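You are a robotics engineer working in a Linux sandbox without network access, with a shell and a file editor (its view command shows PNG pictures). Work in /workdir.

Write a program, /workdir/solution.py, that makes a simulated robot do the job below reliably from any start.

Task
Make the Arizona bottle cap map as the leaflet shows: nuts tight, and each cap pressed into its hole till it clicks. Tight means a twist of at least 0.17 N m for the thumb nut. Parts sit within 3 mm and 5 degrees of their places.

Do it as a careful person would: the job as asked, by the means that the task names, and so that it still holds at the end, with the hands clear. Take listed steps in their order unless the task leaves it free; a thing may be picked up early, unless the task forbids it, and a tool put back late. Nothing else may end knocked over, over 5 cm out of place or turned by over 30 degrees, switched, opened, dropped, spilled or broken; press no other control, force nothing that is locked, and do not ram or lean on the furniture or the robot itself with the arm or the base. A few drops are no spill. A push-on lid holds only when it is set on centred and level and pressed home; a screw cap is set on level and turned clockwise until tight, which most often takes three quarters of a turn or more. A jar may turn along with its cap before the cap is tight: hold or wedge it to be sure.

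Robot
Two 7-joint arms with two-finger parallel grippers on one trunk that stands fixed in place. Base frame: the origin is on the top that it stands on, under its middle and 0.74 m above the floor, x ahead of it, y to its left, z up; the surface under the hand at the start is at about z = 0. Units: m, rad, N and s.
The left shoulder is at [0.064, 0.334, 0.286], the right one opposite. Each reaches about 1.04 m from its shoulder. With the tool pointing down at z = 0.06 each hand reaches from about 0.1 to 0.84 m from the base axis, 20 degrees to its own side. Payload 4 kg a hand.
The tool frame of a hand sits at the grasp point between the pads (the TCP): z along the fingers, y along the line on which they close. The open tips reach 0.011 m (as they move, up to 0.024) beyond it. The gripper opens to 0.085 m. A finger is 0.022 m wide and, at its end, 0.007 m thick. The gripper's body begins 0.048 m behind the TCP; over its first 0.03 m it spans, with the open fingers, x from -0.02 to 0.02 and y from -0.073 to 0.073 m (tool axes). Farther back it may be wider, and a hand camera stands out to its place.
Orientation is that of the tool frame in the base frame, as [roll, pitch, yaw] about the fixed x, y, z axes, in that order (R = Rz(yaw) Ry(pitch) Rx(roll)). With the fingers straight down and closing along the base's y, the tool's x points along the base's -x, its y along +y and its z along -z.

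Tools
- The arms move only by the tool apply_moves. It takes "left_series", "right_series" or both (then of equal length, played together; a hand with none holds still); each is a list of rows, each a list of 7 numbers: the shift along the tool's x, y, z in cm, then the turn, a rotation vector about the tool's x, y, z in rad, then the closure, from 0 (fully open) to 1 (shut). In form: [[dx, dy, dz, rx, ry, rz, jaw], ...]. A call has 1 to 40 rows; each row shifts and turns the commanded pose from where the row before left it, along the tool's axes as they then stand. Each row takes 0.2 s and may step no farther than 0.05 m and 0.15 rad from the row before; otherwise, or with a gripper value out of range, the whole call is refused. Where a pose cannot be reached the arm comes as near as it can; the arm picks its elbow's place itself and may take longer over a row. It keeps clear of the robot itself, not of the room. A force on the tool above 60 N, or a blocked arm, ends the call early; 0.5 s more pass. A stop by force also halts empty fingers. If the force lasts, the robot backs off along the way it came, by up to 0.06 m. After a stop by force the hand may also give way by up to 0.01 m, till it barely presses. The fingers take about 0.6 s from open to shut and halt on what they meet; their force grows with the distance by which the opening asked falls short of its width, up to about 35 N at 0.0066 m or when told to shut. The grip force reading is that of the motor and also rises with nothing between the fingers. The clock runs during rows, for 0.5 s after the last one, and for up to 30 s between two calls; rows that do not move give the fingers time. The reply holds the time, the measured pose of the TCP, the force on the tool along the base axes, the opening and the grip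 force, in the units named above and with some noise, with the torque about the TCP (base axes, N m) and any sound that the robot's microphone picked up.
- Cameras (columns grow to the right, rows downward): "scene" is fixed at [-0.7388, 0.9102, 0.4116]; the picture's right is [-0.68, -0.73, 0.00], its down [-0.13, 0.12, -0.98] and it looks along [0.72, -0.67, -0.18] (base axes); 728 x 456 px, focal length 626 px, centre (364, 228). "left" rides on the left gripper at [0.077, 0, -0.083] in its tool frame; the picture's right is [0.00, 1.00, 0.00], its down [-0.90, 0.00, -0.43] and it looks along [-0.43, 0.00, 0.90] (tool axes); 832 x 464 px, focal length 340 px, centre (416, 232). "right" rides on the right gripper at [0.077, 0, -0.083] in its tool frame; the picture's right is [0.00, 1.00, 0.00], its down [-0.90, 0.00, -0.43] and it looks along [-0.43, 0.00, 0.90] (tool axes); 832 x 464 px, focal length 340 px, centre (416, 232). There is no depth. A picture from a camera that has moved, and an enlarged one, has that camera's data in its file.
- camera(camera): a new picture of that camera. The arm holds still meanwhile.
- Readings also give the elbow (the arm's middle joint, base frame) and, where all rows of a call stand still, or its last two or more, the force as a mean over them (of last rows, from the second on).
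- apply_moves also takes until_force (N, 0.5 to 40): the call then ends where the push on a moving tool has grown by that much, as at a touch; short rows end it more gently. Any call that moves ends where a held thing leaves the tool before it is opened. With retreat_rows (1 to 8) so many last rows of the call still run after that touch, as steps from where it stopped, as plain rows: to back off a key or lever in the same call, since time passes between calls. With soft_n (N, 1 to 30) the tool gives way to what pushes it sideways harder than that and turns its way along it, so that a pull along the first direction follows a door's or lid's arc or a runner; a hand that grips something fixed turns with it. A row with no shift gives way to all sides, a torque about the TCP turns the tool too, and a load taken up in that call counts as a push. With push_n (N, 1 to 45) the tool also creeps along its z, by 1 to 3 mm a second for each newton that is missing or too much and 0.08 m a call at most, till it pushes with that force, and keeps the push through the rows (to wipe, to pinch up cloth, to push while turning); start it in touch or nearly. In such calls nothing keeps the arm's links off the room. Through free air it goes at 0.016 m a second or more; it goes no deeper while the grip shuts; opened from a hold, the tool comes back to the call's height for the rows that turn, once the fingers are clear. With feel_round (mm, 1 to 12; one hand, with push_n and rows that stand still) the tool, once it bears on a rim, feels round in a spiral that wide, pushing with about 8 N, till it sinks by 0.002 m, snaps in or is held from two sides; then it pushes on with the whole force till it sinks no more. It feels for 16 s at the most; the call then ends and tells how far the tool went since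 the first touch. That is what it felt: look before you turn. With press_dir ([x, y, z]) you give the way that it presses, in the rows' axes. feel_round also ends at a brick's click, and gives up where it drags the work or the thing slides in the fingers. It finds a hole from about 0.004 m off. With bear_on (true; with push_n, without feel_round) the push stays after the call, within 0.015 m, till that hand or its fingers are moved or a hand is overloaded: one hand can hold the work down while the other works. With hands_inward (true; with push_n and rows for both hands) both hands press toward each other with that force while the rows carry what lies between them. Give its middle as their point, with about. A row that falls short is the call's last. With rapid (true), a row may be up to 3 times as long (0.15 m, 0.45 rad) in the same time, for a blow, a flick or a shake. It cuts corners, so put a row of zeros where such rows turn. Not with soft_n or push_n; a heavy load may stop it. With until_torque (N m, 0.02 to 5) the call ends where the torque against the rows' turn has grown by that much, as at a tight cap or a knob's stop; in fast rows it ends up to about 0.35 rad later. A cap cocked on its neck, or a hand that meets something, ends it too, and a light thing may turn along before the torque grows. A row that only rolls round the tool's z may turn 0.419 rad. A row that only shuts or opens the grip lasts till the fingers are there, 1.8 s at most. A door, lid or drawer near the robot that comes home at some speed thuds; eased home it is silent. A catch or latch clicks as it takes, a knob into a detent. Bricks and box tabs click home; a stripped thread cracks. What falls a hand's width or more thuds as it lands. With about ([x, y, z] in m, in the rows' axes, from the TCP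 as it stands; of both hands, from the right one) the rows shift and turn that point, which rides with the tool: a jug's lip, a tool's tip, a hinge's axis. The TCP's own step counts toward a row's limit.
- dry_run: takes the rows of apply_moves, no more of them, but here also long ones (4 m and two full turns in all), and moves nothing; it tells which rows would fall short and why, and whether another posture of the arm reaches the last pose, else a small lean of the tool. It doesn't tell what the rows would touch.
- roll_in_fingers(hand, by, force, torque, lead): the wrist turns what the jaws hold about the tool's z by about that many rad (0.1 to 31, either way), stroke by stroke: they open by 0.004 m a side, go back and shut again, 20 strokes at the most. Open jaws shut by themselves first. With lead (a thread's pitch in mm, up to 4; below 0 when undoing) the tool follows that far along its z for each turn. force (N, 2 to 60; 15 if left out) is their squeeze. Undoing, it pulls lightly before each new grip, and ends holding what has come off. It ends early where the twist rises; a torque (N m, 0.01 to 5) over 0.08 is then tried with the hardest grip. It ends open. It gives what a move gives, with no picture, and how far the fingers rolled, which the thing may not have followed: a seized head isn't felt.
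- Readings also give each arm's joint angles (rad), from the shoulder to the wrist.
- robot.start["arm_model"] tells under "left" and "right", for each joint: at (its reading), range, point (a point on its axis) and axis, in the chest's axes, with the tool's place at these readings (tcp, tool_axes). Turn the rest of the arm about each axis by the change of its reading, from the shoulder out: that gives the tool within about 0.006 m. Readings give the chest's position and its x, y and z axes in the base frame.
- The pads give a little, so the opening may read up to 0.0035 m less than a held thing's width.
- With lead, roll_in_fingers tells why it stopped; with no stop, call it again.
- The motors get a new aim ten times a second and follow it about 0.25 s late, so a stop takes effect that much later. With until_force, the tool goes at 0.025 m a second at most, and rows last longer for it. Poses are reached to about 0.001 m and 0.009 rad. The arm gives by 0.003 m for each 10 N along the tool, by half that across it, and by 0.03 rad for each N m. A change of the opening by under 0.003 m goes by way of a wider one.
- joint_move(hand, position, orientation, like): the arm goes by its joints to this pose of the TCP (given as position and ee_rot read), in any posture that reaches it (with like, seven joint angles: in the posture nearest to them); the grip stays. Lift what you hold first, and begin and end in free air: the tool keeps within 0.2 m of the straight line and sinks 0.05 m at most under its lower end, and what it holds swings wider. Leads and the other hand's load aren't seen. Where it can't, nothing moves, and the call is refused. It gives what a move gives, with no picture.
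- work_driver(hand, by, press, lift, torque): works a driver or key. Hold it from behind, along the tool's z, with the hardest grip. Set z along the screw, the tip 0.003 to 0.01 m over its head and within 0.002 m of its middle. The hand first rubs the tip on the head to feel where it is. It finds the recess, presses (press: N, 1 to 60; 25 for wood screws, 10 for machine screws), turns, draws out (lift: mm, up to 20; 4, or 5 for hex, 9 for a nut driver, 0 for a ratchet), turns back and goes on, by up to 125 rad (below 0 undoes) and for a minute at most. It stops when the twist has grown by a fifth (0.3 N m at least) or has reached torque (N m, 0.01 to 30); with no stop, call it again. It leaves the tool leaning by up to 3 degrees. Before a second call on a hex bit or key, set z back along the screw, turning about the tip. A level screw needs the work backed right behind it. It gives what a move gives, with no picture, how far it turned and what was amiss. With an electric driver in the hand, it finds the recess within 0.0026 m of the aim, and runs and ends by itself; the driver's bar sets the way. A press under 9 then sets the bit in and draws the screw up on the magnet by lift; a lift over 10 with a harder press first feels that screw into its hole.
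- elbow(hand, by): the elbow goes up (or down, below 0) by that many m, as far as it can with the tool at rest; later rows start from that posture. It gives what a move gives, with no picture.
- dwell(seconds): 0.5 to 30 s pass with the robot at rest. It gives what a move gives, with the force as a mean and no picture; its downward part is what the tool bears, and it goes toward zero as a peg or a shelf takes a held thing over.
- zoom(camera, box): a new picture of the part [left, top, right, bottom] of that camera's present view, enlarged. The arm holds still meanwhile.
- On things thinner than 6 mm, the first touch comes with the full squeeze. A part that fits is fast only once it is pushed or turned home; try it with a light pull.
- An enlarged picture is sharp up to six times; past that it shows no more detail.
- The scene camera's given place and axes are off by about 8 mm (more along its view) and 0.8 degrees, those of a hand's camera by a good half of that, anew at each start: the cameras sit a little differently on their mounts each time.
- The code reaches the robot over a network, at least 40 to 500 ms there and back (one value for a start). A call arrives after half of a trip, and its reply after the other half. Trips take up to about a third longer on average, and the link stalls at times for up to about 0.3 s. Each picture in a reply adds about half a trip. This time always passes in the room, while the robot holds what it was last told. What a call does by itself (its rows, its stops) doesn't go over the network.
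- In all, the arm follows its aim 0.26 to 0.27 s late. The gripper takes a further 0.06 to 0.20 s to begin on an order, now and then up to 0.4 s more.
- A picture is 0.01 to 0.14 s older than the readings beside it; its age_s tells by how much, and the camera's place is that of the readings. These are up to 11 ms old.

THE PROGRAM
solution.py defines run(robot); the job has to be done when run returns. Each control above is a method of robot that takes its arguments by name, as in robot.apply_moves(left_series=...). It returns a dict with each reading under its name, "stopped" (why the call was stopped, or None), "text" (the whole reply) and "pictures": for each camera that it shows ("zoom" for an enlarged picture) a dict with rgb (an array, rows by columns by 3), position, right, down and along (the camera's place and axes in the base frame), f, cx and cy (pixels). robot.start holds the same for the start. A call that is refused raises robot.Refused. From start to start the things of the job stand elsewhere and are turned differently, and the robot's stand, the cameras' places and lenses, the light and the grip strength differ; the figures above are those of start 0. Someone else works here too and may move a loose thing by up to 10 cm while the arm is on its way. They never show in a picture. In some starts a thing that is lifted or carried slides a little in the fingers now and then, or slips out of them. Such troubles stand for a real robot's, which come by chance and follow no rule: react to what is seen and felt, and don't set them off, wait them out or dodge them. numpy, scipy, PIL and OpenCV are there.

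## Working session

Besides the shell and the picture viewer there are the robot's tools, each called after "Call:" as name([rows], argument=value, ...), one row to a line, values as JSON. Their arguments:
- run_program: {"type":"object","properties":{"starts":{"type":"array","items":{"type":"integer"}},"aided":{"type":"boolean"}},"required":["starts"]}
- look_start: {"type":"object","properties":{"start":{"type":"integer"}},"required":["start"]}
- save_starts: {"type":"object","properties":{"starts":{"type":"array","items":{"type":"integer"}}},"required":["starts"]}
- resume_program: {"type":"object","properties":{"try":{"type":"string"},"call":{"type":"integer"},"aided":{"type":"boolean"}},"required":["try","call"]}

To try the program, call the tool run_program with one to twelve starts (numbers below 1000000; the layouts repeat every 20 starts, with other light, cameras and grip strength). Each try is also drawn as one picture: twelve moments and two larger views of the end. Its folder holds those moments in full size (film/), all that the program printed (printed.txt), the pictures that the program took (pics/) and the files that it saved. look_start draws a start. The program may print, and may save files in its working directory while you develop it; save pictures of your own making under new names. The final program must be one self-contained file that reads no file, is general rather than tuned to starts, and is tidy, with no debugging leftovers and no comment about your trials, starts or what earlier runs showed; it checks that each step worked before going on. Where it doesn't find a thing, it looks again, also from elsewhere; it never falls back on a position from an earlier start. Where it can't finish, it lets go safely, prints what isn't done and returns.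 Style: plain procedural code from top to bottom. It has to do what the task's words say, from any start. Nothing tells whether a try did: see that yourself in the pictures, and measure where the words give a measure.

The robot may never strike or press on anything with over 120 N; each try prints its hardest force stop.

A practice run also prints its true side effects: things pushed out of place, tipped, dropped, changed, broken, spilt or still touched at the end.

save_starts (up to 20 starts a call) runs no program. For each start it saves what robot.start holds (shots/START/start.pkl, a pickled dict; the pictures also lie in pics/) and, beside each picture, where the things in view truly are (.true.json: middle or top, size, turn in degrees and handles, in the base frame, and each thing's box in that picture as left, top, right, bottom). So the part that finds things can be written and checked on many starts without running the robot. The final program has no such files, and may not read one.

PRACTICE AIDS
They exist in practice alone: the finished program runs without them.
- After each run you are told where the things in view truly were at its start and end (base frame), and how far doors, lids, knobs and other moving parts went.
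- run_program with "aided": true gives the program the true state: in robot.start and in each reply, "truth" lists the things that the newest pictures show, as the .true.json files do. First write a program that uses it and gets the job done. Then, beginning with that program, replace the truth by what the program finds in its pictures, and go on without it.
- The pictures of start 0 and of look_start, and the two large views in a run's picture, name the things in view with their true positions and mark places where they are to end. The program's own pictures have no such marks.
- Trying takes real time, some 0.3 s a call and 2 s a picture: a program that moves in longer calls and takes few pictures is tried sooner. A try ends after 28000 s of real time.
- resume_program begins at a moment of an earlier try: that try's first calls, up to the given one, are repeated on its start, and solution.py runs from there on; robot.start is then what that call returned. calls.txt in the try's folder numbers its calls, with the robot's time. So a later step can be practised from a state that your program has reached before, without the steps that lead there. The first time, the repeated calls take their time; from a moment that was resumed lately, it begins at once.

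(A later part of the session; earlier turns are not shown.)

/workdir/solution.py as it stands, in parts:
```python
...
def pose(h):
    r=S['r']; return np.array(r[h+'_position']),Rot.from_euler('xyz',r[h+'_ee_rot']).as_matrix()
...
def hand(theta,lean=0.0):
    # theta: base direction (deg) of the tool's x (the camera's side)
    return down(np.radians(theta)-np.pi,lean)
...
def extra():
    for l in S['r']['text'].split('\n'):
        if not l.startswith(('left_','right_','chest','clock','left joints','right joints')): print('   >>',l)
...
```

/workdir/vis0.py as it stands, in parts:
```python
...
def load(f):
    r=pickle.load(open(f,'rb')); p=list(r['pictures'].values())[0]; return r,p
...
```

View /workdir/v/a.png

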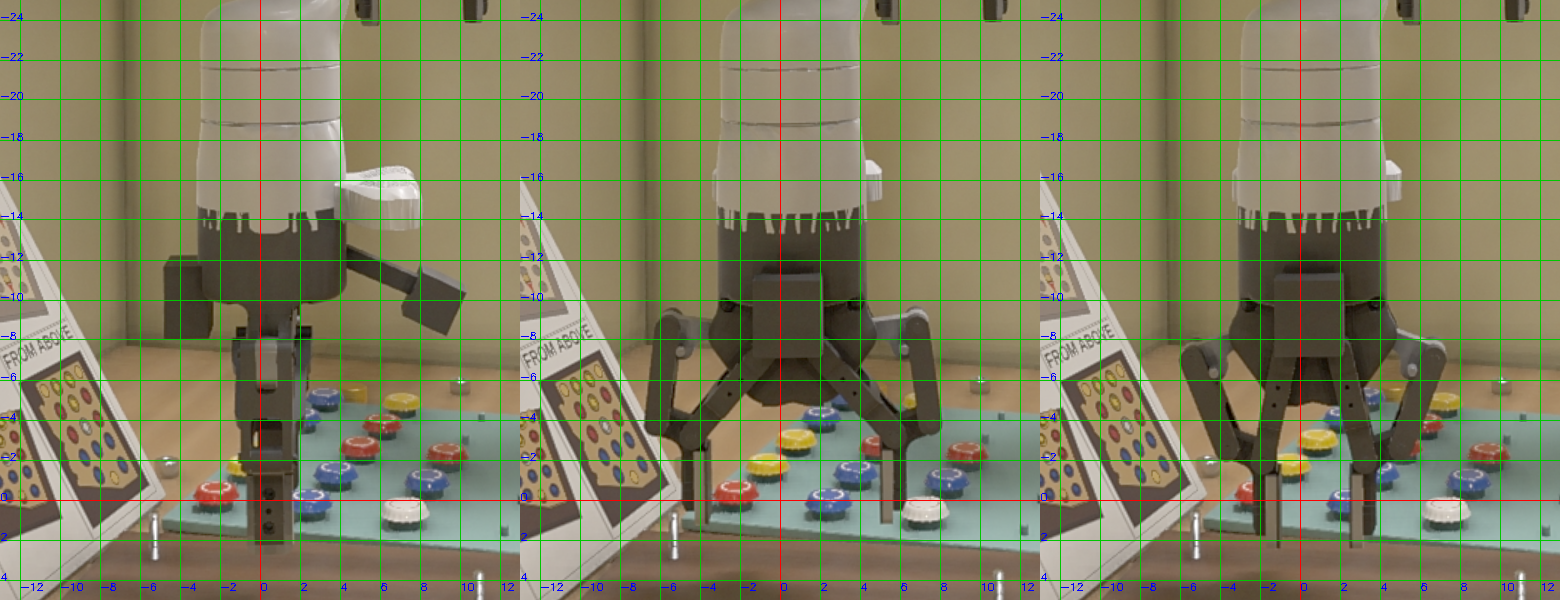

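```bash
cd /workdir
mkdir -p src; cat > src/a_head.py <<'E'
"""Assemble the Arizona bottle cap map: spacers, cutout, thumb nuts, then the caps."""
import cv2
import numpy as np
from scipy.optimize import least_squares
from scipy.spatial.transform import Rotation

HANDS = ("right", "left")
UP = np.array([0.0, 0.0, 1.0])

# The hand.
FULL_OPEN = 0.085
LENS = np.array([0.077, 0.0, -0.083])
LENS_TILT = 0.445
WRIST_LENGTH = 0.31

# The kit. Places on the map are (east, north) from the middle of the cutout.
SIZE = {"spacer": (0.009, 0.012), "nut": (0.0125, 0.015), "cap": (0.0155, 0.0063)}
RING_RADIUS = 0.0093
PLAQUE_HALF = np.array([0.125, 0.140])
PLAQUE_TOP = 0.018
STUD_TOP = 0.047
TRAY_TOP = 0.010
CAP_TOP_ON_PEG = 0.0245
CUTOUT_THICKNESS = 0.006
CUTOUT_TOP_ON_REST = 0.044
MAP_TOP = PLAQUE_TOP + SIZE["spacer"][1] + CUTOUT_THICKNESS
STUDS = np.array([(-56.1, 101.0), (82.8, 101.0), (21.9, -96.0)]) / 1000
HOLES = np.array([(-13.05, 96.6), (39.8, 96.7), (-40.05, 55.8), (13.4, 55.85), (66.8, 55.85),
                  (-40.0, 8.95), (13.4, 9.0), (66.85, 9.05), (-40.1, -35.9), (13.35, -35.9),
                  (66.85, -35.9), (-24.1, -75.9), (69.0, -86.0)]) / 1000
HOLE_COLOURS = ("yellow", "yellow", "red", "yellow", "red", "red", "white", "red",
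                "blue", "blue", "blue", "blue", "blue")
OUTLINE = np.array([(-74.5, 120), (101, 120), (101, -120), (30.2, -120), (-101, -71), (-98.2, -61.2),
                    (-91, -59.7), (-89.1, -52), (-97.1, -47), (-98.1, -33.2), (-91.1, -24), (-88.1, -4.1),
                    (-78.4, 5.1), (-86.9, 13.9), (-95.1, 30.5), (-94.2, 38.7), (-97, 56.9), (-98.9, 81.2),
                    (-86.9, 82.8), (-80.9, 78.4), (-74.5, 86)]) / 1000
LEAFLET_HEIGHT = 0.265
LEAFLET_LEAN = 0.155
LEAFLET_DEPTH = 0.195

world = {}


class Trouble(Exception):
    """A step that could not be done."""


E
cat > src/b_kin.py <<'E'
# ---------------------------------------------------------------- geometry

def unit(v):
    return v / np.maximum(np.linalg.norm(v, axis=-1, keepdims=True), 1e-12)


def wrap(angle):
    return (angle + np.pi) % (2 * np.pi) - np.pi


def heading(angle):
    angle = np.asarray(angle, float)
    return np.stack([np.cos(angle), np.sin(angle), np.zeros_like(angle)], -1)


def turned(points, angle):
    c, s = np.cos(angle), np.sin(angle)
    return np.asarray(points) @ np.array([[c, s], [-s, c]])


def placed(pose, points, z=None):
    """Points of a flat thing with pose (x, y, yaw), in the base frame."""
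    flat = turned(points, pose[2]) + pose[:2]
    return flat if z is None else np.concatenate([flat, np.full(flat.shape[:-1] + (1,), z)], -1)


def tool_axes(side, lean=0.0):
    """Fingers down with the camera toward azimuth side, leaned about the closing line."""
    side, lean = np.broadcast_arrays(np.asarray(side, float), np.asarray(lean, float))
    out = heading(side)
    c, s = np.cos(lean)[..., None], np.sin(lean)[..., None]
    return np.stack([c * out + s * UP, heading(side - np.pi / 2), s * out - c * UP], -1)


def tip_reach(opening):
    """How far the finger tips stand beyond the TCP."""
    return float(np.interp(opening, [0, 0.017, 0.026, 0.034, 0.051, 0.068, 0.085],
                           [0.0241, 0.0243, 0.0239, 0.0232, 0.0208, 0.0168, 0.0108]))


# ---------------------------------------------------------------- arm model

def forward(hand, joints):
    """Joint points, joint axes, TCP and tool axes for an array of postures."""
    model = world["robot"].start["arm_model"][hand]
    joints = np.atleast_2d(joints)
    turn = np.tile(np.eye(3), (len(joints), 1, 1))
    shift = np.tile(np.array(world["robot"].start["chest position"], float), (len(joints), 1))
    points, axes = [], []
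    for i in range(7):
        point, axis = np.array(model["point"][i]), unit(np.array(model["axis"][i]))
        points.append(turn @ point + shift)
        axes.append(turn @ axis)
        step = Rotation.from_rotvec(np.outer(joints[:, i] - model["at"][i], axis)).as_matrix()
        turn = turn @ step
        shift = points[-1] - turn @ point
    tool = Rotation.from_matrix(np.array(model["tool_axes"]).T).as_matrix()
    return np.stack(points, 1), np.stack(axes, 1), turn @ np.array(model["tcp"]) + shift, turn @ tool


def postures(hand, tcp, tool, swing):
    """Elbow-up postures for tool poses, with the third joint at swing, and how well each suits the arm."""
    points, axes, _, _ = forward(hand, np.zeros(7))
    reach = tcp - WRIST_LENGTH * tool[:, :, 2] - points[0, 1]
    ahead = np.cross(axes[0, 1], UP)
    joints = np.tile([0.0, 0.5, 0.0, 1.7, 0.0, 0.9, 0.0], (len(tcp), 1))
    joints[:, 0] = np.sign(axes[0, 0, 2]) * wrap(np.arctan2(reach[:, 1], reach[:, 0]) - np.arctan2(ahead[1], ahead[0]))
    joints[:, 2] = swing
    _, axes, _, now = forward(hand, joints)
    roll = np.arctan2((tool[:, :, 0] * now[:, :, 1]).sum(1), (tool[:, :, 0] * now[:, :, 0]).sum(1))
    joints[:, 6] = roll * np.sign((axes[:, 6] * now[:, :, 2]).sum(1))
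    free = [0, 1, 3, 4, 5, 6]
    for _ in range(22):
        points, axes, at, now = forward(hand, joints)
        error = np.hstack([tcp - at, 0.25 * Rotation.from_matrix(tool @ now.transpose(0, 2, 1)).as_rotvec()])
        slope = np.concatenate([np.cross(axes, at[:, None] - points), 0.25 * axes], 2)[:, free]
        step = np.linalg.solve(slope @ slope.transpose(0, 2, 1) + 1e-4 * np.eye(6), slope @ error[..., None])[..., 0]
        joints[:, free] += step / np.maximum(1, np.abs(step).max(1, keepdims=True) / 0.4)
    joints = wrap(joints)
    limits = np.array(world["robot"].start["arm_model"][hand]["range"])
    spare = np.minimum(joints - limits[:, 0], limits[:, 1] - joints) - [0.1, 0.1, 0.1, 0.05, 0.15, 0.08, 0.15]
    good = (np.linalg.norm(error, axis=1) < 0.001) & (spare.min(1) > 0) & (joints[:, 3] > 0.35)
    awkward = (np.maximum(0, 0.25 - spare).sum(1) * 2 + 2 * np.maximum(0, 0.5 - np.abs(joints[:, 5]))
               + np.maximum(0, 0.8 - joints[:, 3]) + 0.4 * np.abs(joints[:, 2]) + 0.15 * np.abs(joints[:, 4]))
    return joints, np.where(good, awkward, np.inf)


def hand_balls(opening):
    """Balls (x, y, z, radius) in the tool frame that cover the hand above its finger pads."""
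    balls = [(0, 0, z, 0.040) for z in (-0.115, -0.15, -0.19, -0.23)]
    balls += [(0, 0, -0.07, 0.028), (-0.036, 0, -0.092, 0.024), (-0.036, 0, -0.112, 0.024),
              (0.082, 0, -0.100, 0.022), (0.05, 0, -0.118, 0.012)]
    balls += [(0.058, y, -0.152, 0.024) for y in (-0.028, 0, 0.028)]
    knuckle = tip_reach(opening) - 0.048
    for sign in (-1, 1):
        balls += [(0, sign * (opening / 2 + 0.014), knuckle, 0.019),
                  (0, sign * (0.034 + opening / 4), knuckle - 0.024, 0.020),
                  (0, sign * (0.046 + opening / 8), knuckle - 0.048, 0.020)]
    return np.array(balls, float)


def finger_balls(opening):
    """Balls in the tool frame that cover the two fingers."""
    tip = tip_reach(opening)
    rows = [(0.0035, 0.0035, 0.0036), (0.006, 0.013, 0.006), (0.007, 0.026, 0.008)]
    return np.array([(x * (0.011 - radius), sign * (opening / 2 + out), tip - back, radius)
                     for sign in (-1, 1) for out, back, radius in rows for x in (-1, 0, 1)])


def carried(balls, tcp, tool):
    """Centres of tool-frame balls for an array of tool poses."""
    return tcp[:, None] + balls[:, :3] @ tool.transpose(0, 2, 1)


def arm_balls(hand, joints):
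    """Centres and radii of balls over the links from the upper arm to the wrist, with the tool pose."""
    points, _, tcp, tool = forward(hand, joints)
    shoulder, elbow, wrist = points[:, 1], points[:, 3], points[:, 5]
    centres = [shoulder + t * (elbow - shoulder) for t in (0.2, 0.4, 0.6, 0.8, 1)]
    centres += [elbow + t * (wrist - elbow) for t in (0.25, 0.5, 0.75, 1)] + [wrist + 0.045 * tool[:, :, 2]]
    radii = [0.062, 0.056, 0.056, 0.062, 0.072, 0.06, 0.05, 0.05, 0.058, 0.05]
    return np.stack(centres, 1), np.array(radii), tcp, tool


# ---------------------------------------------------------------- clearance

def from_segment(points, a, b):
    a, b = np.array(a, float), np.array(b, float)
    t = np.clip((points - a) @ (b - a) / ((b - a) @ (b - a)), 0, 1)
    return np.linalg.norm(points - a - t[..., None] * (b - a), axis=-1)


def outside(*gaps):
    gaps = np.stack(np.broadcast_arrays(*gaps))
    return np.linalg.norm(np.maximum(gaps, 0), axis=0) + np.minimum(gaps.max(0), 0)


def from_block(points, pose, half, top):
    local = np.abs(turned(points[..., :2] - pose[:2], -pose[2])) - half
    return outside(local[..., 0], local[..., 1], points[..., 2] - top)


def from_post(points, at, radius, top):
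    return outside(np.linalg.norm(points[..., :2] - at[:2], axis=-1) - radius, points[..., 2] - top)


def from_room(points):
    """Distance from the walls, the leaflet and the robot's mast."""
    x, y, z = points[..., 0], points[..., 1], points[..., 2]
    foot, half = world["leaflet"]
    local = turned(points[..., :2] - foot[:2], -foot[2])
    face = (z * LEAFLET_LEAN - local[..., 0] * LEAFLET_HEIGHT) / np.hypot(LEAFLET_LEAN, LEAFLET_HEIGHT)
    wedge = np.maximum.reduce([face, z - LEAFLET_HEIGHT, local[..., 0] - LEAFLET_DEPTH])
    return np.minimum.reduce([
        world["back wall"] - x, y - world["side wall"], outside(wedge, np.abs(local[..., 1]) - half),
        from_segment(points, (-0.012, 0, 0.1), (-0.19, 0, 0.8)) - 0.024,
        from_block(points, np.array([-0.025, 0, 0]), np.array([0.1, 0.035]), 0.125),
        from_post(points, np.zeros(2), 0.05, 0.08)])


def from_kit(points, but=None):
    """Distance from the table and what lies on it, leaving out one part."""
    gaps = [points[..., 2]]
    gaps += [from_block(points, *block) for block in world["blocks"].values()]
    gaps += [from_post(points, *post) for posts in world["posts"].values() for post in posts]
    for part in world["loose"]:
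        if part is not but:
            radius, height = SIZE[part["kind"]]
            lying = np.sqrt(max(0, 1 - part["axis"][2] ** 2))
            top = part["centre"][2] + radius * lying + height / 2 * abs(part["axis"][2])
            gaps.append(from_post(points, part["centre"], radius + 0.003 * lying, top))
    return np.minimum.reduce(gaps)


def clearance(hand, joints, opening):
    """For each posture, the least gap between the arm, fingers aside, and everything else."""
    links, link_radii, tcp, tool = arm_balls(hand, joints)
    balls = hand_balls(opening)
    centres = np.concatenate([links, carried(balls, tcp, tool)], 1)
    radii = np.concatenate([link_radii, balls[:, 3]])
    gaps = from_room(centres)
    gaps[:, len(link_radii):] = np.minimum(gaps[:, len(link_radii):], from_kit(centres[:, len(link_radii):]) + 0.006)
    other = other_hand(hand)
    theirs, their_radii, their_tcp, their_tool = arm_balls(other, joints_of(other))
    their_hand = their_tcp[0] - np.outer([0.0, 0.08, 0.15, 0.22], their_tool[0, :, 2])
    for centre, radius in zip([*theirs[0], *their_hand], [*their_radii, 0.06, 0.1, 0.085, 0.045]):
        gaps = np.minimum(gaps, np.linalg.norm(centres - centre, axis=-1) - radius - 0.01)
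    for name in HANDS:
        base = world["bases"][name]
        column = np.minimum(from_post(centres, base, 0.05, 0.28),
                            np.linalg.norm(centres - [*base, 0.285], axis=-1) - 0.075)
        first = 7 if name == hand else 0
        gaps[:, first:] = np.minimum(gaps, column)[:, first:]
    return (gaps - radii).min(1)


def finger_clearance(tcp, tool, balls, but=None):
    centres = carried(balls, tcp, tool)
    return (np.minimum(from_room(centres), from_kit(centres, but)) - balls[:, 3]).min(1)


E
cat > src/c_move.py <<'E'
# ---------------------------------------------------------------- moving

def other_hand(hand):
    return HANDS[1 - HANDS.index(hand)]


def reading(hand, name):
    return world["reply"][hand + "_" + name]


def joints_of(hand):
    return np.array(reading(hand, "joint angles"), float)


def pose_of(hand):
    return np.array(reading(hand, "position")), Rotation.from_euler("xyz", reading(hand, "ee_rot")).as_matrix()


def call(control, **arguments):
    """Use a control that moves, and keep its readings."""
    try:
        world["reply"] = getattr(world["robot"], control)(**arguments)
    except world["robot"].Refused as refusal:
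        raise Trouble(f"{control} was refused: {refusal}") from None
    return world["reply"]


def play(hand, steps, **options):
    """Run rows of (shift in m, turn in rad), both in the tool's axes, at the present grip."""
    closure = float(np.clip(1 - world["asked opening"][hand] / FULL_OPEN, 0, 1))
    rows = [[*(100 * float(v) for v in step[:3]), *(float(v) for v in step[3:]), closure] for step in steps]
    return call("apply_moves", **{hand + "_series": rows}, **options)


def set_jaws(hand, opening):
    world["asked opening"][hand] = opening
    return play(hand, np.zeros((1, 6)))


def slide(hand, tcp, tool=None, step=0.03, **options):
    """Move the tool along a straight line."""
    at, axes = pose_of(hand)
    turn = np.zeros(3) if tool is None else Rotation.from_matrix(axes.T @ tool).as_rotvec()
    count = int(np.clip(np.ceil(max(np.linalg.norm(tcp - at) / step, np.linalg.norm(turn) / 0.12)), 1, 40))
    steps = []
    for _ in range(count):
        steps.append([*(axes.T @ (tcp - at) / count), *(turn / count)])
        axes = axes @ Rotation.from_rotvec(turn / count).as_matrix()
    return play(hand, steps, **options)


def way_is_free(hand, start, goal, load):
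    """Whether the joints can go straight from one posture to the other."""
    t = np.linspace(0, 1, 8 + int(16 * np.abs(goal - start).max()))[:, None]
    joints = start + t * (goal - start)
    _, _, tcp, tool = forward(hand, joints)
    opening = reading(hand, "gripper_width")
    gaps = np.minimum(clearance(hand, joints, opening),
                      finger_clearance(tcp, tool, np.vstack([finger_balls(opening), *load])))
    wanted = np.minimum(0.02, np.minimum(gaps[0] + 0.1 * t[:, 0], gaps[-1] + 0.1 * (1 - t[:, 0])) - 0.004)
    stray = from_segment(tcp, tcp[0], tcp[-1] + 1e-6).max()
    return (gaps >= wanted).all() and stray < 0.17 and tcp[:, 2].min() > min(tcp[0, 2], tcp[-1, 2]) - 0.035


def route(hand, goal, load):
    """Postures that lead to the goal, by way of raised ones where the straight way is not free."""
    start = joints_of(hand)
    nodes = [start, goal]
    if way_is_free(hand, start, goal, load):
        return [goal]
    for posture in (start, goal, (start + goal) / 2):
        for shoulder, elbow in ((0.12, 0.1), (0.3, 0.2), (0.5, 0.0), (0.35, 0.6)):
            raised = posture - [0, shoulder * np.cos(posture[2]), 0, elbow, 0, -shoulder - elbow, 0]
            nodes.append(np.clip(raised, [-3, -2, -3, 0.3, -3, -1.95, -3], [3, 2, 3, 2.45, 3, 1.95, 3]))
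    nodes.append(rest_posture(hand))
    best, left = {0: (0.0, [])}, set(range(len(nodes)))
    while left & set(best):
        here = min(left & set(best), key=lambda i: best[i][0])
        if here == 1:
            return best[1][1]
        left.remove(here)
        for i in left:
            length = best[here][0] + 0.5 + np.linalg.norm(nodes[i] - nodes[here])
            if length < best.get(i, (np.inf,))[0] and way_is_free(hand, nodes[here], nodes[i], load):
                best[i] = (length, best[here][1] + [nodes[i]])
    raise Trouble(f"no free way for the {hand} arm")


def travel(hand, goal, load=()):
    """Go to a posture by the joints, clear of everything known."""
    for posture in route(hand, goal, load):
        _, _, tcp, tool = forward(hand, posture)
        reply = call("joint_move", hand=hand, position=tcp[0].tolist(), like=posture.tolist(),
                     orientation=Rotation.from_matrix(tool[0]).as_euler("xyz").tolist())
        if reply["stopped"] or np.linalg.norm(pose_of(hand)[0] - tcp[0]) > 0.02:
            raise Trouble(f"the {hand} arm was stopped on its way: {reply['stopped']}")


def rest_posture(hand):
    """Folded over its own side of the table, out of the other arm's way."""
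    sign = 1 if hand == "left" else -1
    azimuth = 0.35 if hand == "left" else 0.0
    tcp = np.array([*world["bases"][hand], 0.42]) + 0.22 * heading(azimuth)
    return postures(hand, tcp[None], tool_axes([azimuth - sign * np.pi / 2]), 0.0)[0][0]


def make_room(hand):
    """Take the other arm out of the way of this one."""
    other = other_hand(hand)
    if np.abs(joints_of(other) - rest_posture(other)).max() > 0.3:
        travel(other, rest_posture(other))


E
cat > mk.sh <<'E'
#!/bin/bash
cd /workdir; cat src/[a-y]_*.py "${@:-src/z_main.py}" > solution.py; python3 -m py_compile solution.py
E
chmod +x mk.sh
cat > fake.py <<'E'
import pickle,glob,numpy as np
def load_src(extra=()):
    g={'__name__':'sol'}
    for f in sorted(glob.glob('/workdir/src/[a-y]_*.py'))+list(extra): exec(compile(open(f).read(),f,'exec'),g)
    return g
class R:
    class Refused(Exception): pass
def fake(g,s):
    r=R(); r.start=pickle.load(open(f'/workdir/shots/{s}/start.pkl','rb')); g['begin'](r); return r
E
cat > src/y_begin.py <<'E'
def begin(robot):
    """Start with cautious guesses for the room, until it has been seen."""
    world.clear()
    world.update({"robot": robot, "reply": robot.start, "asked opening": dict.fromkeys(HANDS, FULL_OPEN),
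                  "mount": {hand: np.zeros(6) for hand in HANDS}, "blocks": {}, "posts": {}, "loose": [],
                  "back wall": 0.62, "side wall": -0.45, "leaflet": (np.array([0.40, 0.05, 0.0]), 0.35)})
    world["bases"] = {hand: np.array(robot.start["arm_model"][hand]["point"][0][:2]) for hand in HANDS}


E
cat > t1.py <<'E'
from fake import *
import time
g=load_src();np.set_printoptions(precision=3,suppress=True,linewidth=160)
for s in (0,1,5):
    r=fake(g,s)
    for h in ('left','right'):
        P,A,t,T=g['forward'](h,np.zeros(7))
        if s==0: print(h,P[0],A[0],t,T)
        print(s,h,'rest',g['rest_posture'](h),g['forward'](h,g['joints_of'](h))[2],r.start[h+'_position'],g['forward'](h,g['joints_of'](h))[0][0,3],r.start[h+'_elbow'])
r=fake(g,5)
print(g['forward']('right',[0.817, 0.627, -0.386, 1.569, 0.267, 1.0, 0.981])[2],[0.3012, 0.0999, 0.1493])
print(g['forward']('right',[-1.632, -0.997, -1.428, 1.962, -0.712, 1.349, -1.145])[2],[0.3504, -0.2014, 0.1777])
print(g['forward']('left',[-0.124, 0.773, 0.209, 1.751, -0.244, 0.649, 2.046])[2],[0.52, 0.4501, 0.0243])
t=time.time();S=np.radians(np.arange(0,360,15));j,c=g['postures']('right',np.tile([0.35,-0.2,0.05],(24,1)),g['tool_axes'](S,0.0),0.0);print(time.time()-t,c,j[::4])
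E
python3 t1.py
```

```text
left [[0.06  0.33  0.158]
 [0.06  0.335 0.286]
 [0.06  0.342 0.496]
 [0.06  0.335 0.707]
 [0.06  0.329 0.915]
 [0.06  0.329 1.021]
 [0.06  0.329 1.188]] [[ 0.  0. -1.]
 [ 0.  1.  0.]
 [-0.  0.  1.]
 [ 0.  1. -0.]
 [ 0.  0.  1.]
 [ 0.  1. -0.]
 [ 0.  0.  1.]] [[0.06  0.329 1.33 ]] [[[-1. -0.  0.]
  [ 0. -1.  0.]
  [ 0.  0.  1.]]]
0 left rest [-0.356 -0.222  0.     1.687  0.     1.676  1.577] [[ 0.375 -0.027  0.253]] [0.3752, -0.027, 0.2527] [0.189 0.204 0.666] [0.1905, 0.2035, 0.6686]
right [[ 0.06  -0.33   0.158]
 [ 0.06  -0.335  0.286]
 [ 0.06  -0.342  0.496]
 [ 0.06  -0.335  0.707]
 [ 0.06  -0.329  0.915]
 [ 0.06  -0.329  1.021]
 [ 0.06  -0.329  1.189]] [[ 0.  0.  1.]
 [ 0.  1.  0.]
 [-0. -0. -1.]
 [ 0.  1.  0.]
 [-0. -0. -1.]
 [ 0.  1.  0.]
 [-0.  0. -1.]] [[ 0.06  -0.329  1.331]] [[[-1. -0.  0.]
  [ 0. -1. -0.]
  [ 0. -0.  1.]]]
0 right rest [-0.006 -0.222  0.     1.687  0.     1.676  1.577] [[ 0.466 -0.504  0.31 ]] [0.4666, -0.5039, 0.3098] [ 0.217 -0.321  0.676] [0.2153, -0.3215, 0.678]
1 left rest [-0.355 -0.222  0.     1.687 -0.     1.677  1.576] [[0.376 0.023 0.268]] [0.3758, 0.023, 0.2675] [0.16  0.228 0.681] [0.16, 0.2262, 0.6812]
1 right rest [-0.007 -0.221  0.     1.686  0.     1.677  1.578] [[ 0.421 -0.344  0.287]] [0.421, -0.3437, 0.2867] [ 0.241 -0.086  0.577] [0.2422, -0.0846, 0.5769]
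5 left rest [-0.354 -0.222  0.     1.687  0.     1.677  1.575] [[0.449 0.096 0.312]] [0.4498, 0.0957, 0.3115] [0.212 0.295 0.677] [0.2123, 0.293, 0.6756]
5 right rest [-0.008 -0.222  0.     1.687  0.     1.677  1.579] [[ 0.378 -0.261  0.334]] [0.3782, -0.2613, 0.3343] [ 0.107 -0.412  0.696] [0.1078, -0.4133, 0.6982]
[[0.301 0.1   0.149]] [0.3012, 0.0999, 0.1493]
[[ 0.35  -0.201  0.178]] [0.3504, -0.2014, 0.1777]
[[0.52  0.451 0.024]] [0.52, 0.4501, 0.0243]
0.009070396423339844 [0.341 0.341 0.341 0.341 0.342 0.342 0.342 0.341 0.341 0.341 0.341 0.341 0.483   inf   inf 0.577 0.341 0.341 0.341 0.341 0.341 0.341 0.341 0.341] [[ 0.416  0.51   0.     2.267  0.     0.365 -0.416]
 [ 0.416  0.51   0.     2.267  0.     0.365  0.631]
 [ 0.416  0.51   0.     2.267  0.     0.365  1.678]
 [ 0.416  0.51   0.     2.267  0.     0.365  2.725]
 [ 0.416  0.51   0.     2.266  0.     0.365 -2.511]
 [ 0.416  0.51   0.     2.266  0.     0.365 -1.464]]
```

```bash
cd /workdir; cat > src/d_cam.py <<'E'
# ---------------------------------------------------------------- cameras

def mounted(picture, mount):
    """The camera of a picture, corrected by how it truly sits on its mount."""
    given = Rotation.from_matrix(np.array([picture["right"], picture["down"], picture["along"]]).T).as_matrix()
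    return {"at": np.array(picture["position"]) + given @ mount[:3],
            "axes": given @ Rotation.from_rotvec(mount[3:]).as_matrix(),
            "f": picture["f"], "centre": np.array([picture["cx"], picture["cy"]])}


def as_view(hand, picture, opening):
    view = mounted(picture, world["mount"][hand])
    view.update(hand=hand, picture=picture, opening=opening, rgb=picture["rgb"].astype(np.float32))
    return view


def project(view, points):
    local = (np.asarray(points) - view["at"]) @ view["axes"]
    return local[..., :2] / np.maximum(local[..., 2:], 1e-3) * view["f"] + view["centre"]


def on_level(view, pixels, z):
    """Where the rays through pixels meet the level plane at z."""
    flat = (np.asarray(pixels, float) - view["centre"]) / view["f"]
    rays = np.concatenate([flat, np.ones_like(flat[..., :1])], -1) @ view["axes"].T
    return view["at"] + rays * (z - view["at"][2]) / rays[..., 2:]


def snap(hand, target=None, width=0.06):
    """A picture of the hand's camera; with a target, enlarged to show that width around it."""
    if target is None:
        picture = world["robot"].camera(camera=hand)["pictures"][hand]
    else:
        tcp, tool = pose_of(hand)
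        c, s = np.cos(LENS_TILT), np.sin(LENS_TILT)
        whole = world["robot"].start["pictures"][hand]
        right, down, along = np.array([[0, 1, 0], [-c, 0, -s], [-s, 0, c]]) @ tool.T
        view = mounted(dict(whole, position=tcp + tool @ LENS, right=right, down=down, along=along), world["mount"][hand])
        size = np.array(whole["rgb"].shape[1::-1], float)
        half = size / 2 * np.clip(width * view["f"] / ((target - view["at"]) @ view["axes"][:, 2]) / size[1], 0.17, 1)
        middle = np.clip(project(view, target), half, size - half)
        box = [*(middle - half).tolist(), *(middle + half).tolist()]
        picture = world["robot"].zoom(camera=hand, box=box)["pictures"]["zoom"]
    return as_view(hand, picture, reading(hand, "gripper_width"))


def look_from(hand, lens, sides, leans=(LENS_TILT,)):
    """Take the camera to a place, with the first side and lean that the arm can take there."""
    side, lean = (v.ravel() for v in np.meshgrid(sides, leans))
    tools = tool_axes(side, lean)
    joints, awkward = postures(hand, np.asarray(lens) - tools @ LENS, tools, 0.0)
    fits = np.isfinite(awkward) & (clearance(hand, joints, reading(hand, "gripper_width")) > 0.015)
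    if not fits.any():
        raise Trouble(f"the {hand} camera cannot get to {np.round(lens, 2)}")
    travel(hand, joints[fits.argmax()])


E
cat > dev.py <<'E'
import pickle
def keep(name,view):
    pickle.dump({k:v for k,v in view.items() if k in('hand','picture','opening')},open(name+'.pkl','wb'))
    return view
def show(h,tag=''):
    r=world['reply']
    print(tag,h,'t',r['clock'],'p',r[h+'_position'],'F',r[h+'_contact_force'],'w',r[h+'_gripper_width'],'g',r[h+'_grasp_force'],'j',np.round(r[h+'_joint angles'],2).tolist(),'stop',r['stopped'])
    for l in r['text'].split('\n'):
        if not l.startswith(('left_','right_','chest','clock','left joints','right joints','stopped in')): print('   >>',l)
E
cat > e7.py <<'E'
SURVEY=[("left",(0.33,0.24,0.43),(200,)),("left",(0.40,0.10,0.45),(-10,)),("right",(0.43,-0.24,0.43),(10,)),("right",(0.34,-0.22,0.43),(170,)),("left",(0.22,-0.10,0.43),(-110,))]
def run(robot):
    begin(robot)
    for k,(h,lens,sides) in enumerate(SURVEY):
        make_room(h); show(other_hand(h),'rest')
        look_from(h,lens,np.radians(sides)); show(h,'look')
        keep('sv%d'%k,snap(h))
E
cat > t2.py <<'E'
from fake import *
from scipy.spatial.transform import Rotation
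g=load_src(['e7.py']);np.set_printoptions(precision=2,suppress=True,linewidth=160)
def sim(r):
    st=dict(r.start)
    def jm(hand,position,like,orientation):
        st[hand+'_joint angles']=like;st[hand+'_position']=position;st[hand+'_ee_rot']=orientation; r.n+=1; return st
    r.joint_move=jm; r.n=0
for s in range(20):
    r=fake(g,s);sim(r);o=[]
    try:
        for h,lens,sides in g['SURVEY']:
            g['make_room'](h);o.append(r.n);g['look_from'](h,lens,np.radians(sides));o.append(r.n)
    except g['Trouble'] as e: o.append(e)
    print(s,o)
E
python3 t2.py
```

```text
0 [1, 2, 2, 3, 4, 5, 5, 6, 7, 8]
1 [1, 2, 2, 3, 4, 5, 5, 6, 7, 8]
2 [1, 3, 3, 4, 5, 6, 6, 7, 8, 9]
3 [Trouble('no free way for the right arm')]
4 [Trouble('no free way for the right arm')]
5 [1, 2, 2, 3, 4, 5, 5, 6, 7, 8]
6 [1, 2, 2, 3, 4, 5, 5, 6, 7, 8]
7 [1, 3, 3, 4, 5, 6, 6, 7, 8, 9]
8 [Trouble('no free way for the right arm')]
9 [1, 3, 3, 4, 5, 6, 6, 7, 8, 9]
10 [1, 2, 2, 3, 4, 5, 5, 6, 7, 8]
11 [Trouble('no free way for the right arm')]
12 [2, 4, 4, 5, 6, 7, 7, 8, 9, 10]
13 [Trouble('no free way for the right arm')]
14 [Trouble('no free way for the right arm')]
15 [2, 4, 4, 5, 6, 7, 7, 8, 9, 10]
16 [Trouble('no free way for the right arm')]
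17 [Trouble('no free way for the right arm')]
18 [1, 2, 2, 3, 4, 5, 5, 6, 7, 8]
19 [Trouble('no free way for the right arm')]
```

```bash
cd /workdir; python3 - <<'E'
import re
p='src/c_move.py';s=open(p).read()
s=s.replace("    nodes.append(rest_posture(hand))\n","    rest = rest_posture(hand)\n    nodes += [np.append(rest[:6], roll) for roll in (start[6], goal[6], rest[6])]\n")
s=s.replace('azimuth = 0.35 if hand == "left" else 0.0','azimuth = 0.35 if hand == "left" else 0.12')
open(p,'w').write(s)
E
python3 t2.py | tr '\n' ';'; ./mk.sh dev.py e7.py
```

```text
0 [1, 2, 2, 3, 4, Trouble('no free way for the right arm')];1 [1, 2, 2, 3, 4, 5, 5, 6, 7, 8];2 [1, 3, 3, 4, 5, Trouble('no free way for the right arm')];3 [Trouble('no free way for the right arm')];4 [Trouble('no free way for the right arm')];5 [1, 2, 2, 3, 4, 5, 5, 6, 7, 8];6 [1, 2, 2, 3, 4, Trouble('no free way for the right arm')];7 [1, 3, 3, 4, 5, Trouble('no free way for the right arm')];8 [Trouble('no free way for the right arm')];9 [1, 3, 3, 4, 5, Trouble('no free way for the right arm')];10 [1, 2, 2, 3, 4, Trouble('no free way for the right arm')];11 [2, 3, 3, 4, 5, Trouble('no free way for the right arm')];12 [1, 3, 3, 4, 5, Trouble('no free way for the right arm')];13 [2, 3, 3, 4, 5, Trouble('no free way for the right arm')];14 [Trouble('no free way for the right arm')];15 [1, 3, 3, 4, 5, Trouble('no free way for the right arm')];16 [2, 3, 3, 4, 5, Trouble('no free way for the right arm')];17 [1, 3, 3, 4, 5, 6, 6, 7, 8, 9];18 [1, 2, 2, 3, 4, Trouble('no free way for the right arm')];19 [2, 3, 3, 4, 5, Trouble('no free way for the right arm')];
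```

Call:
run_program(starts=[0,1,16], aided=true)

```text
start 0: the program crashed; ended at 35 s after 6 calls; force stops 0; side effects: none; picture: runs/009_start0/film.png
truly, at the start (base frame, m): map plaque middle [0.27, 0.045, 0.024], turned -88.0 degrees; plywood state cutout middle [0.258, 0.322, 0.041], turned -85.0 degrees; spacer middle [0.559, -0.294, 0.006], turned -152.0 degrees; thumb nut middle [0.296, -0.475, 0.008], turned -18.0 degrees; thumb nut middle [0.435, -0.383, 0.008], turned 80.0 degrees; thumb nut middle [0.456, -0.202, 0.008], turned 150.0 degrees; yellow bottle cap middle [0.379, -0.193, 0.021], turned 0.0 degrees; red bottle cap middle [0.379, -0.131, 0.021], turned 0.0 degrees; yellow bottle cap middle [0.379, -0.255, 0.021], turned 0.0 degrees; red bottle cap middle [0.251, -0.255, 0.021], turned 0.0 degrees; red bottle cap middle [0.315, -0.255, 0.021], turned 0.0 degrees; white bottle cap middle [0.251, -0.131, 0.021], turned 0.0 degrees; red bottle cap middle [0.315, -0.317, 0.021], turned 0.0 degrees; blue bottle cap middle [0.315, -0.193, 0.021], turned 0.0 degrees; blue bottle cap middle [0.379, -0.379, 0.021], turned 0.0 degrees; blue bottle cap middle [0.379, -0.317, 0.021], turned 0.0 degrees
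truly, at the end (base frame, m): map plaque middle [0.27, 0.045, 0.024], turned -88.0 degrees; plywood state cutout middle [0.258, 0.322, 0.041], turned -85.0 degrees; spacer middle [0.559, -0.294, 0.006], turned -152.0 degrees; thumb nut middle [0.296, -0.475, 0.008], turned -18.0 degrees; thumb nut middle [0.435, -0.383, 0.008], turned 80.0 degrees; thumb nut middle [0.456, -0.202, 0.008], turned 150.0 degrees; yellow bottle cap middle [0.379, -0.193, 0.021], turned 0.0 degrees; yellow bottle cap middle [0.315, -0.379, 0.021], turned 0.0 degrees; red bottle cap middle [0.379, -0.131, 0.021], turned 0.0 degrees; yellow bottle cap middle [0.379, -0.255, 0.021], turned 0.0 degrees; red bottle cap middle [0.251, -0.255, 0.021], turned 0.0 degrees; red bottle cap middle [0.315, -0.255, 0.021], turned 0.0 degrees; white bottle cap middle [0.251, -0.131, 0.021], turned 0.0 degrees; red bottle cap middle [0.315, -0.317, 0.021], turned 0.0 degrees; blue bottle cap middle [0.315, -0.193, 0.021], turned 0.0 degrees; blue bottle cap middle [0.379, -0.379, 0.021], turned 0.0 degrees
rest right t 12.5 p [0.2785, -0.3036, 0.42] F [0.4, -0.1, -0.6] w 0.0854 g 0.0 j [0.17, -0.22, 0.04, 1.69, 0.01, 1.68, 1.56] stop None
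look left t 15.3 p [0.362, 0.2517, 0.322] F [0.5, 0.4, -0.5] w 0.0851 g 0.2 j [0.06, 0.3, -0.02, 1.54, -0.18, 1.7, 2.73] stop None
rest right t 15.3 p [0.2785, -0.3036, 0.42] F [-0.6, 0.0, -1.0] w 0.0854 g 0.0 j [0.17, -0.22, 0.04, 1.69, 0.01, 1.68, 1.56] stop None
look left t 26.7 p [0.3672, 0.106, 0.3419] F [-0.5, -0.8, 0.2] w 0.0851 g 0.1 j [0.78, -0.08, -0.06, 1.92, 0.32, 0.97, -0.8] stop None
rest left t 34.8 p [0.2665, 0.4055, 0.4204] F [-0.7, -0.2, -0.5] w 0.0851 g 0.0 j [-0.34, -0.22, 0.01, 1.69, 0.0, 1.68, 1.57] stop None
Traceback (most recent call last):
  File "solution.py", line 443, in run
    look_from(h,lens,np.radians(sides)); show(h,'look')
    ~~~~~~~~~^^^^^^^^^^^^^^^^^^^^^^^^^^
  File "solution.py", line 417, in look_from
    travel(hand, joints[fits.argmax()])
    ~~~~~~^^^^^^^^^^^^^^^^^^^^^^^^^^^^^
  File "solution.py", line 340, in travel
    for posture in route(hand, goal, load):
                   ~~~~~^^^^^^^^^^^^^^^^^^
  File "solution.py", line 335, in route
    raise Trouble(f"no free way for the {hand} arm")
<run_path>.Trouble: no free way for the right arm

start 1: the program ran to its end; ended at 61 s after 13 calls; force stops 0; side effects: none; picture: runs/009_start1/film.png
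truly, at the start (base frame, m): map plaque middle [0.316, 0.11, 0.024], turned -82.0 degrees; plywood state cutout middle [0.307, 0.383, 0.041], turned -95.0 degrees; spacer middle [0.221, -0.129, 0.016], turned -47.0 degrees; spacer middle [0.284, -0.459, 0.006], turned -19.0 degrees; spacer middle [0.543, -0.214, 0.006], turned -102.0 degrees; thumb nut middle [0.155, -0.268, 0.008], turned -40.0 degrees; thumb nut middle [0.177, -0.326, 0.008], turned 89.0 degrees; thumb nut middle [0.507, -0.354, 0.008], turned 16.0 degrees; yellow bottle cap middle [0.429, -0.143, 0.021], turned 0.0 degrees; yellow bottle cap middle [0.365, -0.329, 0.021], turned 0.0 degrees; red bottle cap middle [0.429, -0.081, 0.021], turned 0.0 degrees; yellow bottle cap middle [0.429, -0.205, 0.021], turned 0.0 degrees; red bottle cap middle [0.301, -0.205, 0.021], turned 0.0 degrees; red bottle cap middle [0.365, -0.205, 0.021], turned 0.0 degrees; white bottle cap middle [0.301, -0.081, 0.021], turned 0.0 degrees; red bottle cap middle [0.365, -0.267, 0.021], turned 0.0 degrees
truly, at the end (base frame, m): map plaque middle [0.316, 0.11, 0.024], turned -82.0 degrees; plywood state cutout middle [0.307, 0.383, 0.041], turned -95.0 degrees; spacer middle [0.221, -0.129, 0.016], turned -47.0 degrees; spacer middle [0.284, -0.459, 0.006], turned -19.0 degrees; spacer middle [0.543, -0.214, 0.006], turned -102.0 degrees; thumb nut middle [0.155, -0.268, 0.008], turned -40.0 degrees; thumb nut middle [0.177, -0.326, 0.008], turned 89.0 degrees; thumb nut middle [0.507, -0.354, 0.008], turned 16.0 degrees; yellow bottle cap middle [0.429, -0.143, 0.021], turned 0.0 degrees; yellow bottle cap middle [0.365, -0.329, 0.021], turned 0.0 degrees; red bottle cap middle [0.429, -0.081, 0.021], turned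 0.0 degrees; yellow bottle cap middle [0.429, -0.205, 0.021], turned 0.0 degrees; red bottle cap middle [0.301, -0.205, 0.021], turned 0.0 degrees; red bottle cap middle [0.365, -0.205, 0.021], turned 0.0 degrees; white bottle cap middle [0.301, -0.081, 0.021], turned 0.0 degrees; red bottle cap middle [0.365, -0.267, 0.021], turned 0.0 degrees
rest right t 11.7 p [0.2789, -0.3037, 0.4198] F [-0.4, 0.4, 0.6] w 0.0852 g 0.2 j [0.12, -0.22, 0.01, 1.69, 0.0, 1.68, 1.58] stop None
look left t 14.7 p [0.3619, 0.2514, 0.3219] F [0.4, 0.6, -0.2] w 0.0851 g 0.0 j [0.06, 0.3, -0.02, 1.54, -0.18, 1.7, 2.73] stop None
rest right t 14.7 p [0.2789, -0.3037, 0.4199] F [0.2, 0.5, -0.2] w 0.0852 g 0.0 j [0.12, -0.22, 0.01, 1.69, 0.0, 1.68, 1.58] stop None
look left t 26.5 p [0.3667, 0.1059, 0.3421] F [-0.3, -1.1, 0.1] w 0.0851 g 0.0 j [0.8, -0.08, -0.04, 1.92, 0.33, 0.98, -0.81] stop None
rest left t 35.0 p [0.2671, 0.4052, 0.4201] F [-0.1, 0.2, -0.5] w 0.0851 g 0.1 j [-0.32, -0.22, 0.03, 1.69, 0.0, 1.67, 1.57] stop None
look right t 41.0 p [0.3971, -0.2461, 0.3219] F [-1.2, 0.9, 0.6] w 0.0852 g 0.1 j [0.23, -0.2, -0.04, 2.08, 0.04, 0.82, -0.12] stop None
rest left t 41.0 p [0.2672, 0.4052, 0.42] F [-0.2, 0.8, -0.9] w 0.0851 g 0.0 j [-0.32, -0.22, 0.03, 1.69, 0.0, 1.67, 1.57] stop None
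look right t 51.0 p [0.3732, -0.2256, 0.3214] F [-1.0, 0.1, 0.1] w 0.0852 g 0.1 j [0.13, 0.36, -0.07, 1.47, -0.13, 1.73, 2.78] stop None
rest right t 56.1 p [0.2785, -0.3041, 0.4199] F [0.6, 0.0, 0.0] w 0.0852 g 0.1 j [0.11, -0.22, 0.0, 1.69, 0.0, 1.68, 1.58] stop None
look left t 60.2 p [0.2313, -0.0682, 0.322] F [0.7, -0.6, 0.4] w 0.0851 g 0.0 j [0.8, 0.13, -0.11, 1.78, -0.42, 1.04, 1.19] stop None

start 16: the program crashed; ended at 38 s after 7 calls; force stops 0; side effects: none; picture: runs/009_start16/film.png
truly, at the start (base frame, m): map plaque middle [0.383, 0.15, 0.024], turned -90.0 degrees; plywood state cutout middle [0.362, 0.421, 0.041], turned -85.0 degrees; spacer middle [0.607, -0.293, 0.006], turned 126.0 degrees; spacer middle [0.331, -0.299, 0.016], turned 92.0 degrees; thumb nut middle [0.232, -0.174, 0.008], turned 163.0 degrees; thumb nut middle [0.577, -0.169, 0.008], turned 91.0 degrees; thumb nut middle [0.192, -0.087, 0.008], turned -123.0 degrees; yellow bottle cap middle [0.479, -0.093, 0.021], turned 0.0 degrees; yellow bottle cap middle [0.415, -0.279, 0.021], turned 0.0 degrees; red bottle cap middle [0.479, -0.031, 0.021], turned 0.0 degrees; yellow bottle cap middle [0.479, -0.155, 0.021], turned 0.0 degrees; red bottle cap middle [0.351, -0.155, 0.021], turned 0.0 degrees; red bottle cap middle [0.415, -0.155, 0.021], turned 0.0 degrees; white bottle cap middle [0.351, -0.031, 0.021], turned 0.0 degrees; red bottle cap middle [0.415, -0.217, 0.021], turned 0.0 degrees; blue bottle cap middle [0.415, -0.093, 0.021], turned 0.0 degrees
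truly, at the end (base frame, m): map plaque middle [0.383, 0.15, 0.024], turned -90.0 degrees; plywood state cutout middle [0.362, 0.421, 0.041], turned -85.0 degrees; spacer middle [0.607, -0.293, 0.006], turned 126.0 degrees; spacer middle [0.215, -0.274, 0.006], turned -58.0 degrees; spacer middle [0.331, -0.299, 0.016], turned 92.0 degrees; thumb nut middle [0.232, -0.174, 0.008], turned 163.0 degrees; thumb nut middle [0.577, -0.169, 0.008], turned 91.0 degrees; yellow bottle cap middle [0.479, -0.093, 0.021], turned 0.0 degrees; yellow bottle cap middle [0.415, -0.279, 0.021], turned 0.0 degrees; red bottle cap middle [0.479, -0.031, 0.021], turned 0.0 degrees; yellow bottle cap middle [0.479, -0.155, 0.021], turned 0.0 degrees; red bottle cap middle [0.351, -0.155, 0.021], turned 0.0 degrees; red bottle cap middle [0.415, -0.155, 0.021], turned 0.0 degrees; white bottle cap middle [0.351, -0.031, 0.021], turned 0.0 degrees; red bottle cap middle [0.415, -0.217, 0.021], turned 0.0 degrees; blue bottle cap middle [0.415, -0.093, 0.021], turned 0.0 degrees
rest right t 16.4 p [0.278, -0.3034, 0.4199] F [-0.2, 0.3, 0.7] w 0.0852 g 0.1 j [0.17, -0.22, 0.04, 1.69, 0.01, 1.68, 1.56] stop None
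look left t 18.7 p [0.362, 0.2522, 0.3223] F [0.3, -0.8, -0.7] w 0.0852 g 0.1 j [0.04, 0.3, -0.04, 1.54, -0.17, 1.7, 2.72] stop None
rest right t 18.7 p [0.278, -0.3034, 0.4198] F [-0.4, 0.0, 0.4] w 0.0852 g 0.0 j [0.17, -0.22, 0.04, 1.69, 0.01, 1.68, 1.56] stop None
look left t 29.9 p [0.3669, 0.1064, 0.3425] F [-0.7, -0.4, -1.2] w 0.0852 g 0.0 j [0.78, -0.09, -0.05, 1.92, 0.32, 0.97, -0.8] stop None
rest left t 37.8 p [0.2661, 0.4057, 0.42] F [0.5, 0.1, -0.2] w 0.0852 g 0.1 j [-0.34, -0.22, 0.01, 1.69, 0.0, 1.68, 1.57] stop None
Traceback (most recent call last):
  File "solution.py", line 443, in run
    look_from(h,lens,np.radians(sides)); show(h,'look')
    ~~~~~~~~~^^^^^^^^^^^^^^^^^^^^^^^^^^
  File "solution.py", line 417, in look_from
    travel(hand, joints[fits.argmax()])
    ~~~~~~^^^^^^^^^^^^^^^^^^^^^^^^^^^^^
  File "solution.py", line 340, in travel
    for posture in route(hand, goal, load):
                   ~~~~~^^^^^^^^^^^^^^^^^^
  File "solution.py", line 335, in route
    raise Trouble(f"no free way for the {hand} arm")
<run_path>.Trouble: no free way for the right arm
```

```bash
cd /workdir; ls -l --time-style=full-iso runs/009_start*/{calls.txt,solution.py,sv0.pkl} | cut -c30-; cat > t3.py <<'E'
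from fake import *
g=load_src(['e7.py']);np.set_printoptions(precision=3,suppress=True,linewidth=160)
globals().update(g)
for s,tgt in ((0,None),(3,'rest')):
    r=fake(g,s);h='right'
    st=dict(r.start);g['world']['reply']=st
    if tgt is None:
        st['left_joint angles']=rest_posture('left');a=rest_posture(h)
        T=tool_axes([np.radians(10)],0.445);b=postures(h,np.array([0.43,-0.24,0.43])-T@LENS,T,0.)[0][0]
    else: a=joints_of(h);b=rest_posture(h)
    J=a+np.linspace(0,1,11)[:,None]*(b-a);print(a,b)
    _,_,tcp,tool=forward(h,J);print(clearance(h,J,0.085),finger_clearance(tcp,tool,finger_balls(0.085)),tcp.T)
E
python3 t3.py
```

```text
112 1970-01-01 00:00:00.000000000 +0000 runs/009_start0/calls.txt
798 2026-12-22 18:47:30.065901589 +0000 runs/009_start0/solution.py
711 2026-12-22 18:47:43.228078904 +0000 runs/009_start0/sv0.pkl
244 1970-01-01 00:00:00.000000000 +0000 runs/009_start1/calls.txt
798 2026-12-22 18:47:29.322465478 +0000 runs/009_start1/solution.py
711 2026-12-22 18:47:42.115127278 +0000 runs/009_start1/sv0.pkl
131 1970-01-01 00:00:00.000000000 +0000 runs/009_start16/calls.txt
798 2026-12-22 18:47:30.685497123 +0000 runs/009_start16/solution.py
711 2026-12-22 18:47:45.301781287 +0000 runs/009_start16/sv0.pkl
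[ 0.114 -0.222  0.     1.687  0.     1.676  1.577] [ 0.282 -0.203  0.     2.087  0.064  0.816 -0.141]
[0.032 0.031 0.029 0.028 0.027 0.025 0.024 0.023 0.022 0.02  0.019] [0.129 0.137 0.134 0.131 0.13  0.129 0.13  0.132 0.135 0.14  0.145] [[ 0.278  0.294  0.308  0.322  0.335  0.348  0.359  0.37   0.38   0.389  0.397]
 [-0.304 -0.3   -0.296 -0.291 -0.286 -0.28  -0.274 -0.268 -0.261 -0.254 -0.246]
 [ 0.42   0.407  0.395  0.384  0.373  0.363  0.353  0.344  0.336  0.329  0.322]]
[ 0.511  0.564  0.976  1.527 -0.476  1.306 -2.621] [ 0.114 -0.222  0.     1.687  0.     1.677  1.577]
[0.003 0.012 0.007 0.006 0.019 0.029 0.036 0.044 0.038 0.034 0.032] [0.017 0.042 0.06  0.052 0.079 0.091 0.087 0.09  0.101 0.12  0.129] [[ 0.53   0.509  0.487  0.464  0.44   0.415  0.388  0.361  0.334  0.306  0.278]
 [-0.37  -0.354 -0.339 -0.327 -0.317 -0.31  -0.305 -0.302 -0.301 -0.302 -0.304]
 [ 0.244  0.259  0.276  0.296  0.317  0.337  0.357  0.375  0.392  0.407  0.42 ]]
```

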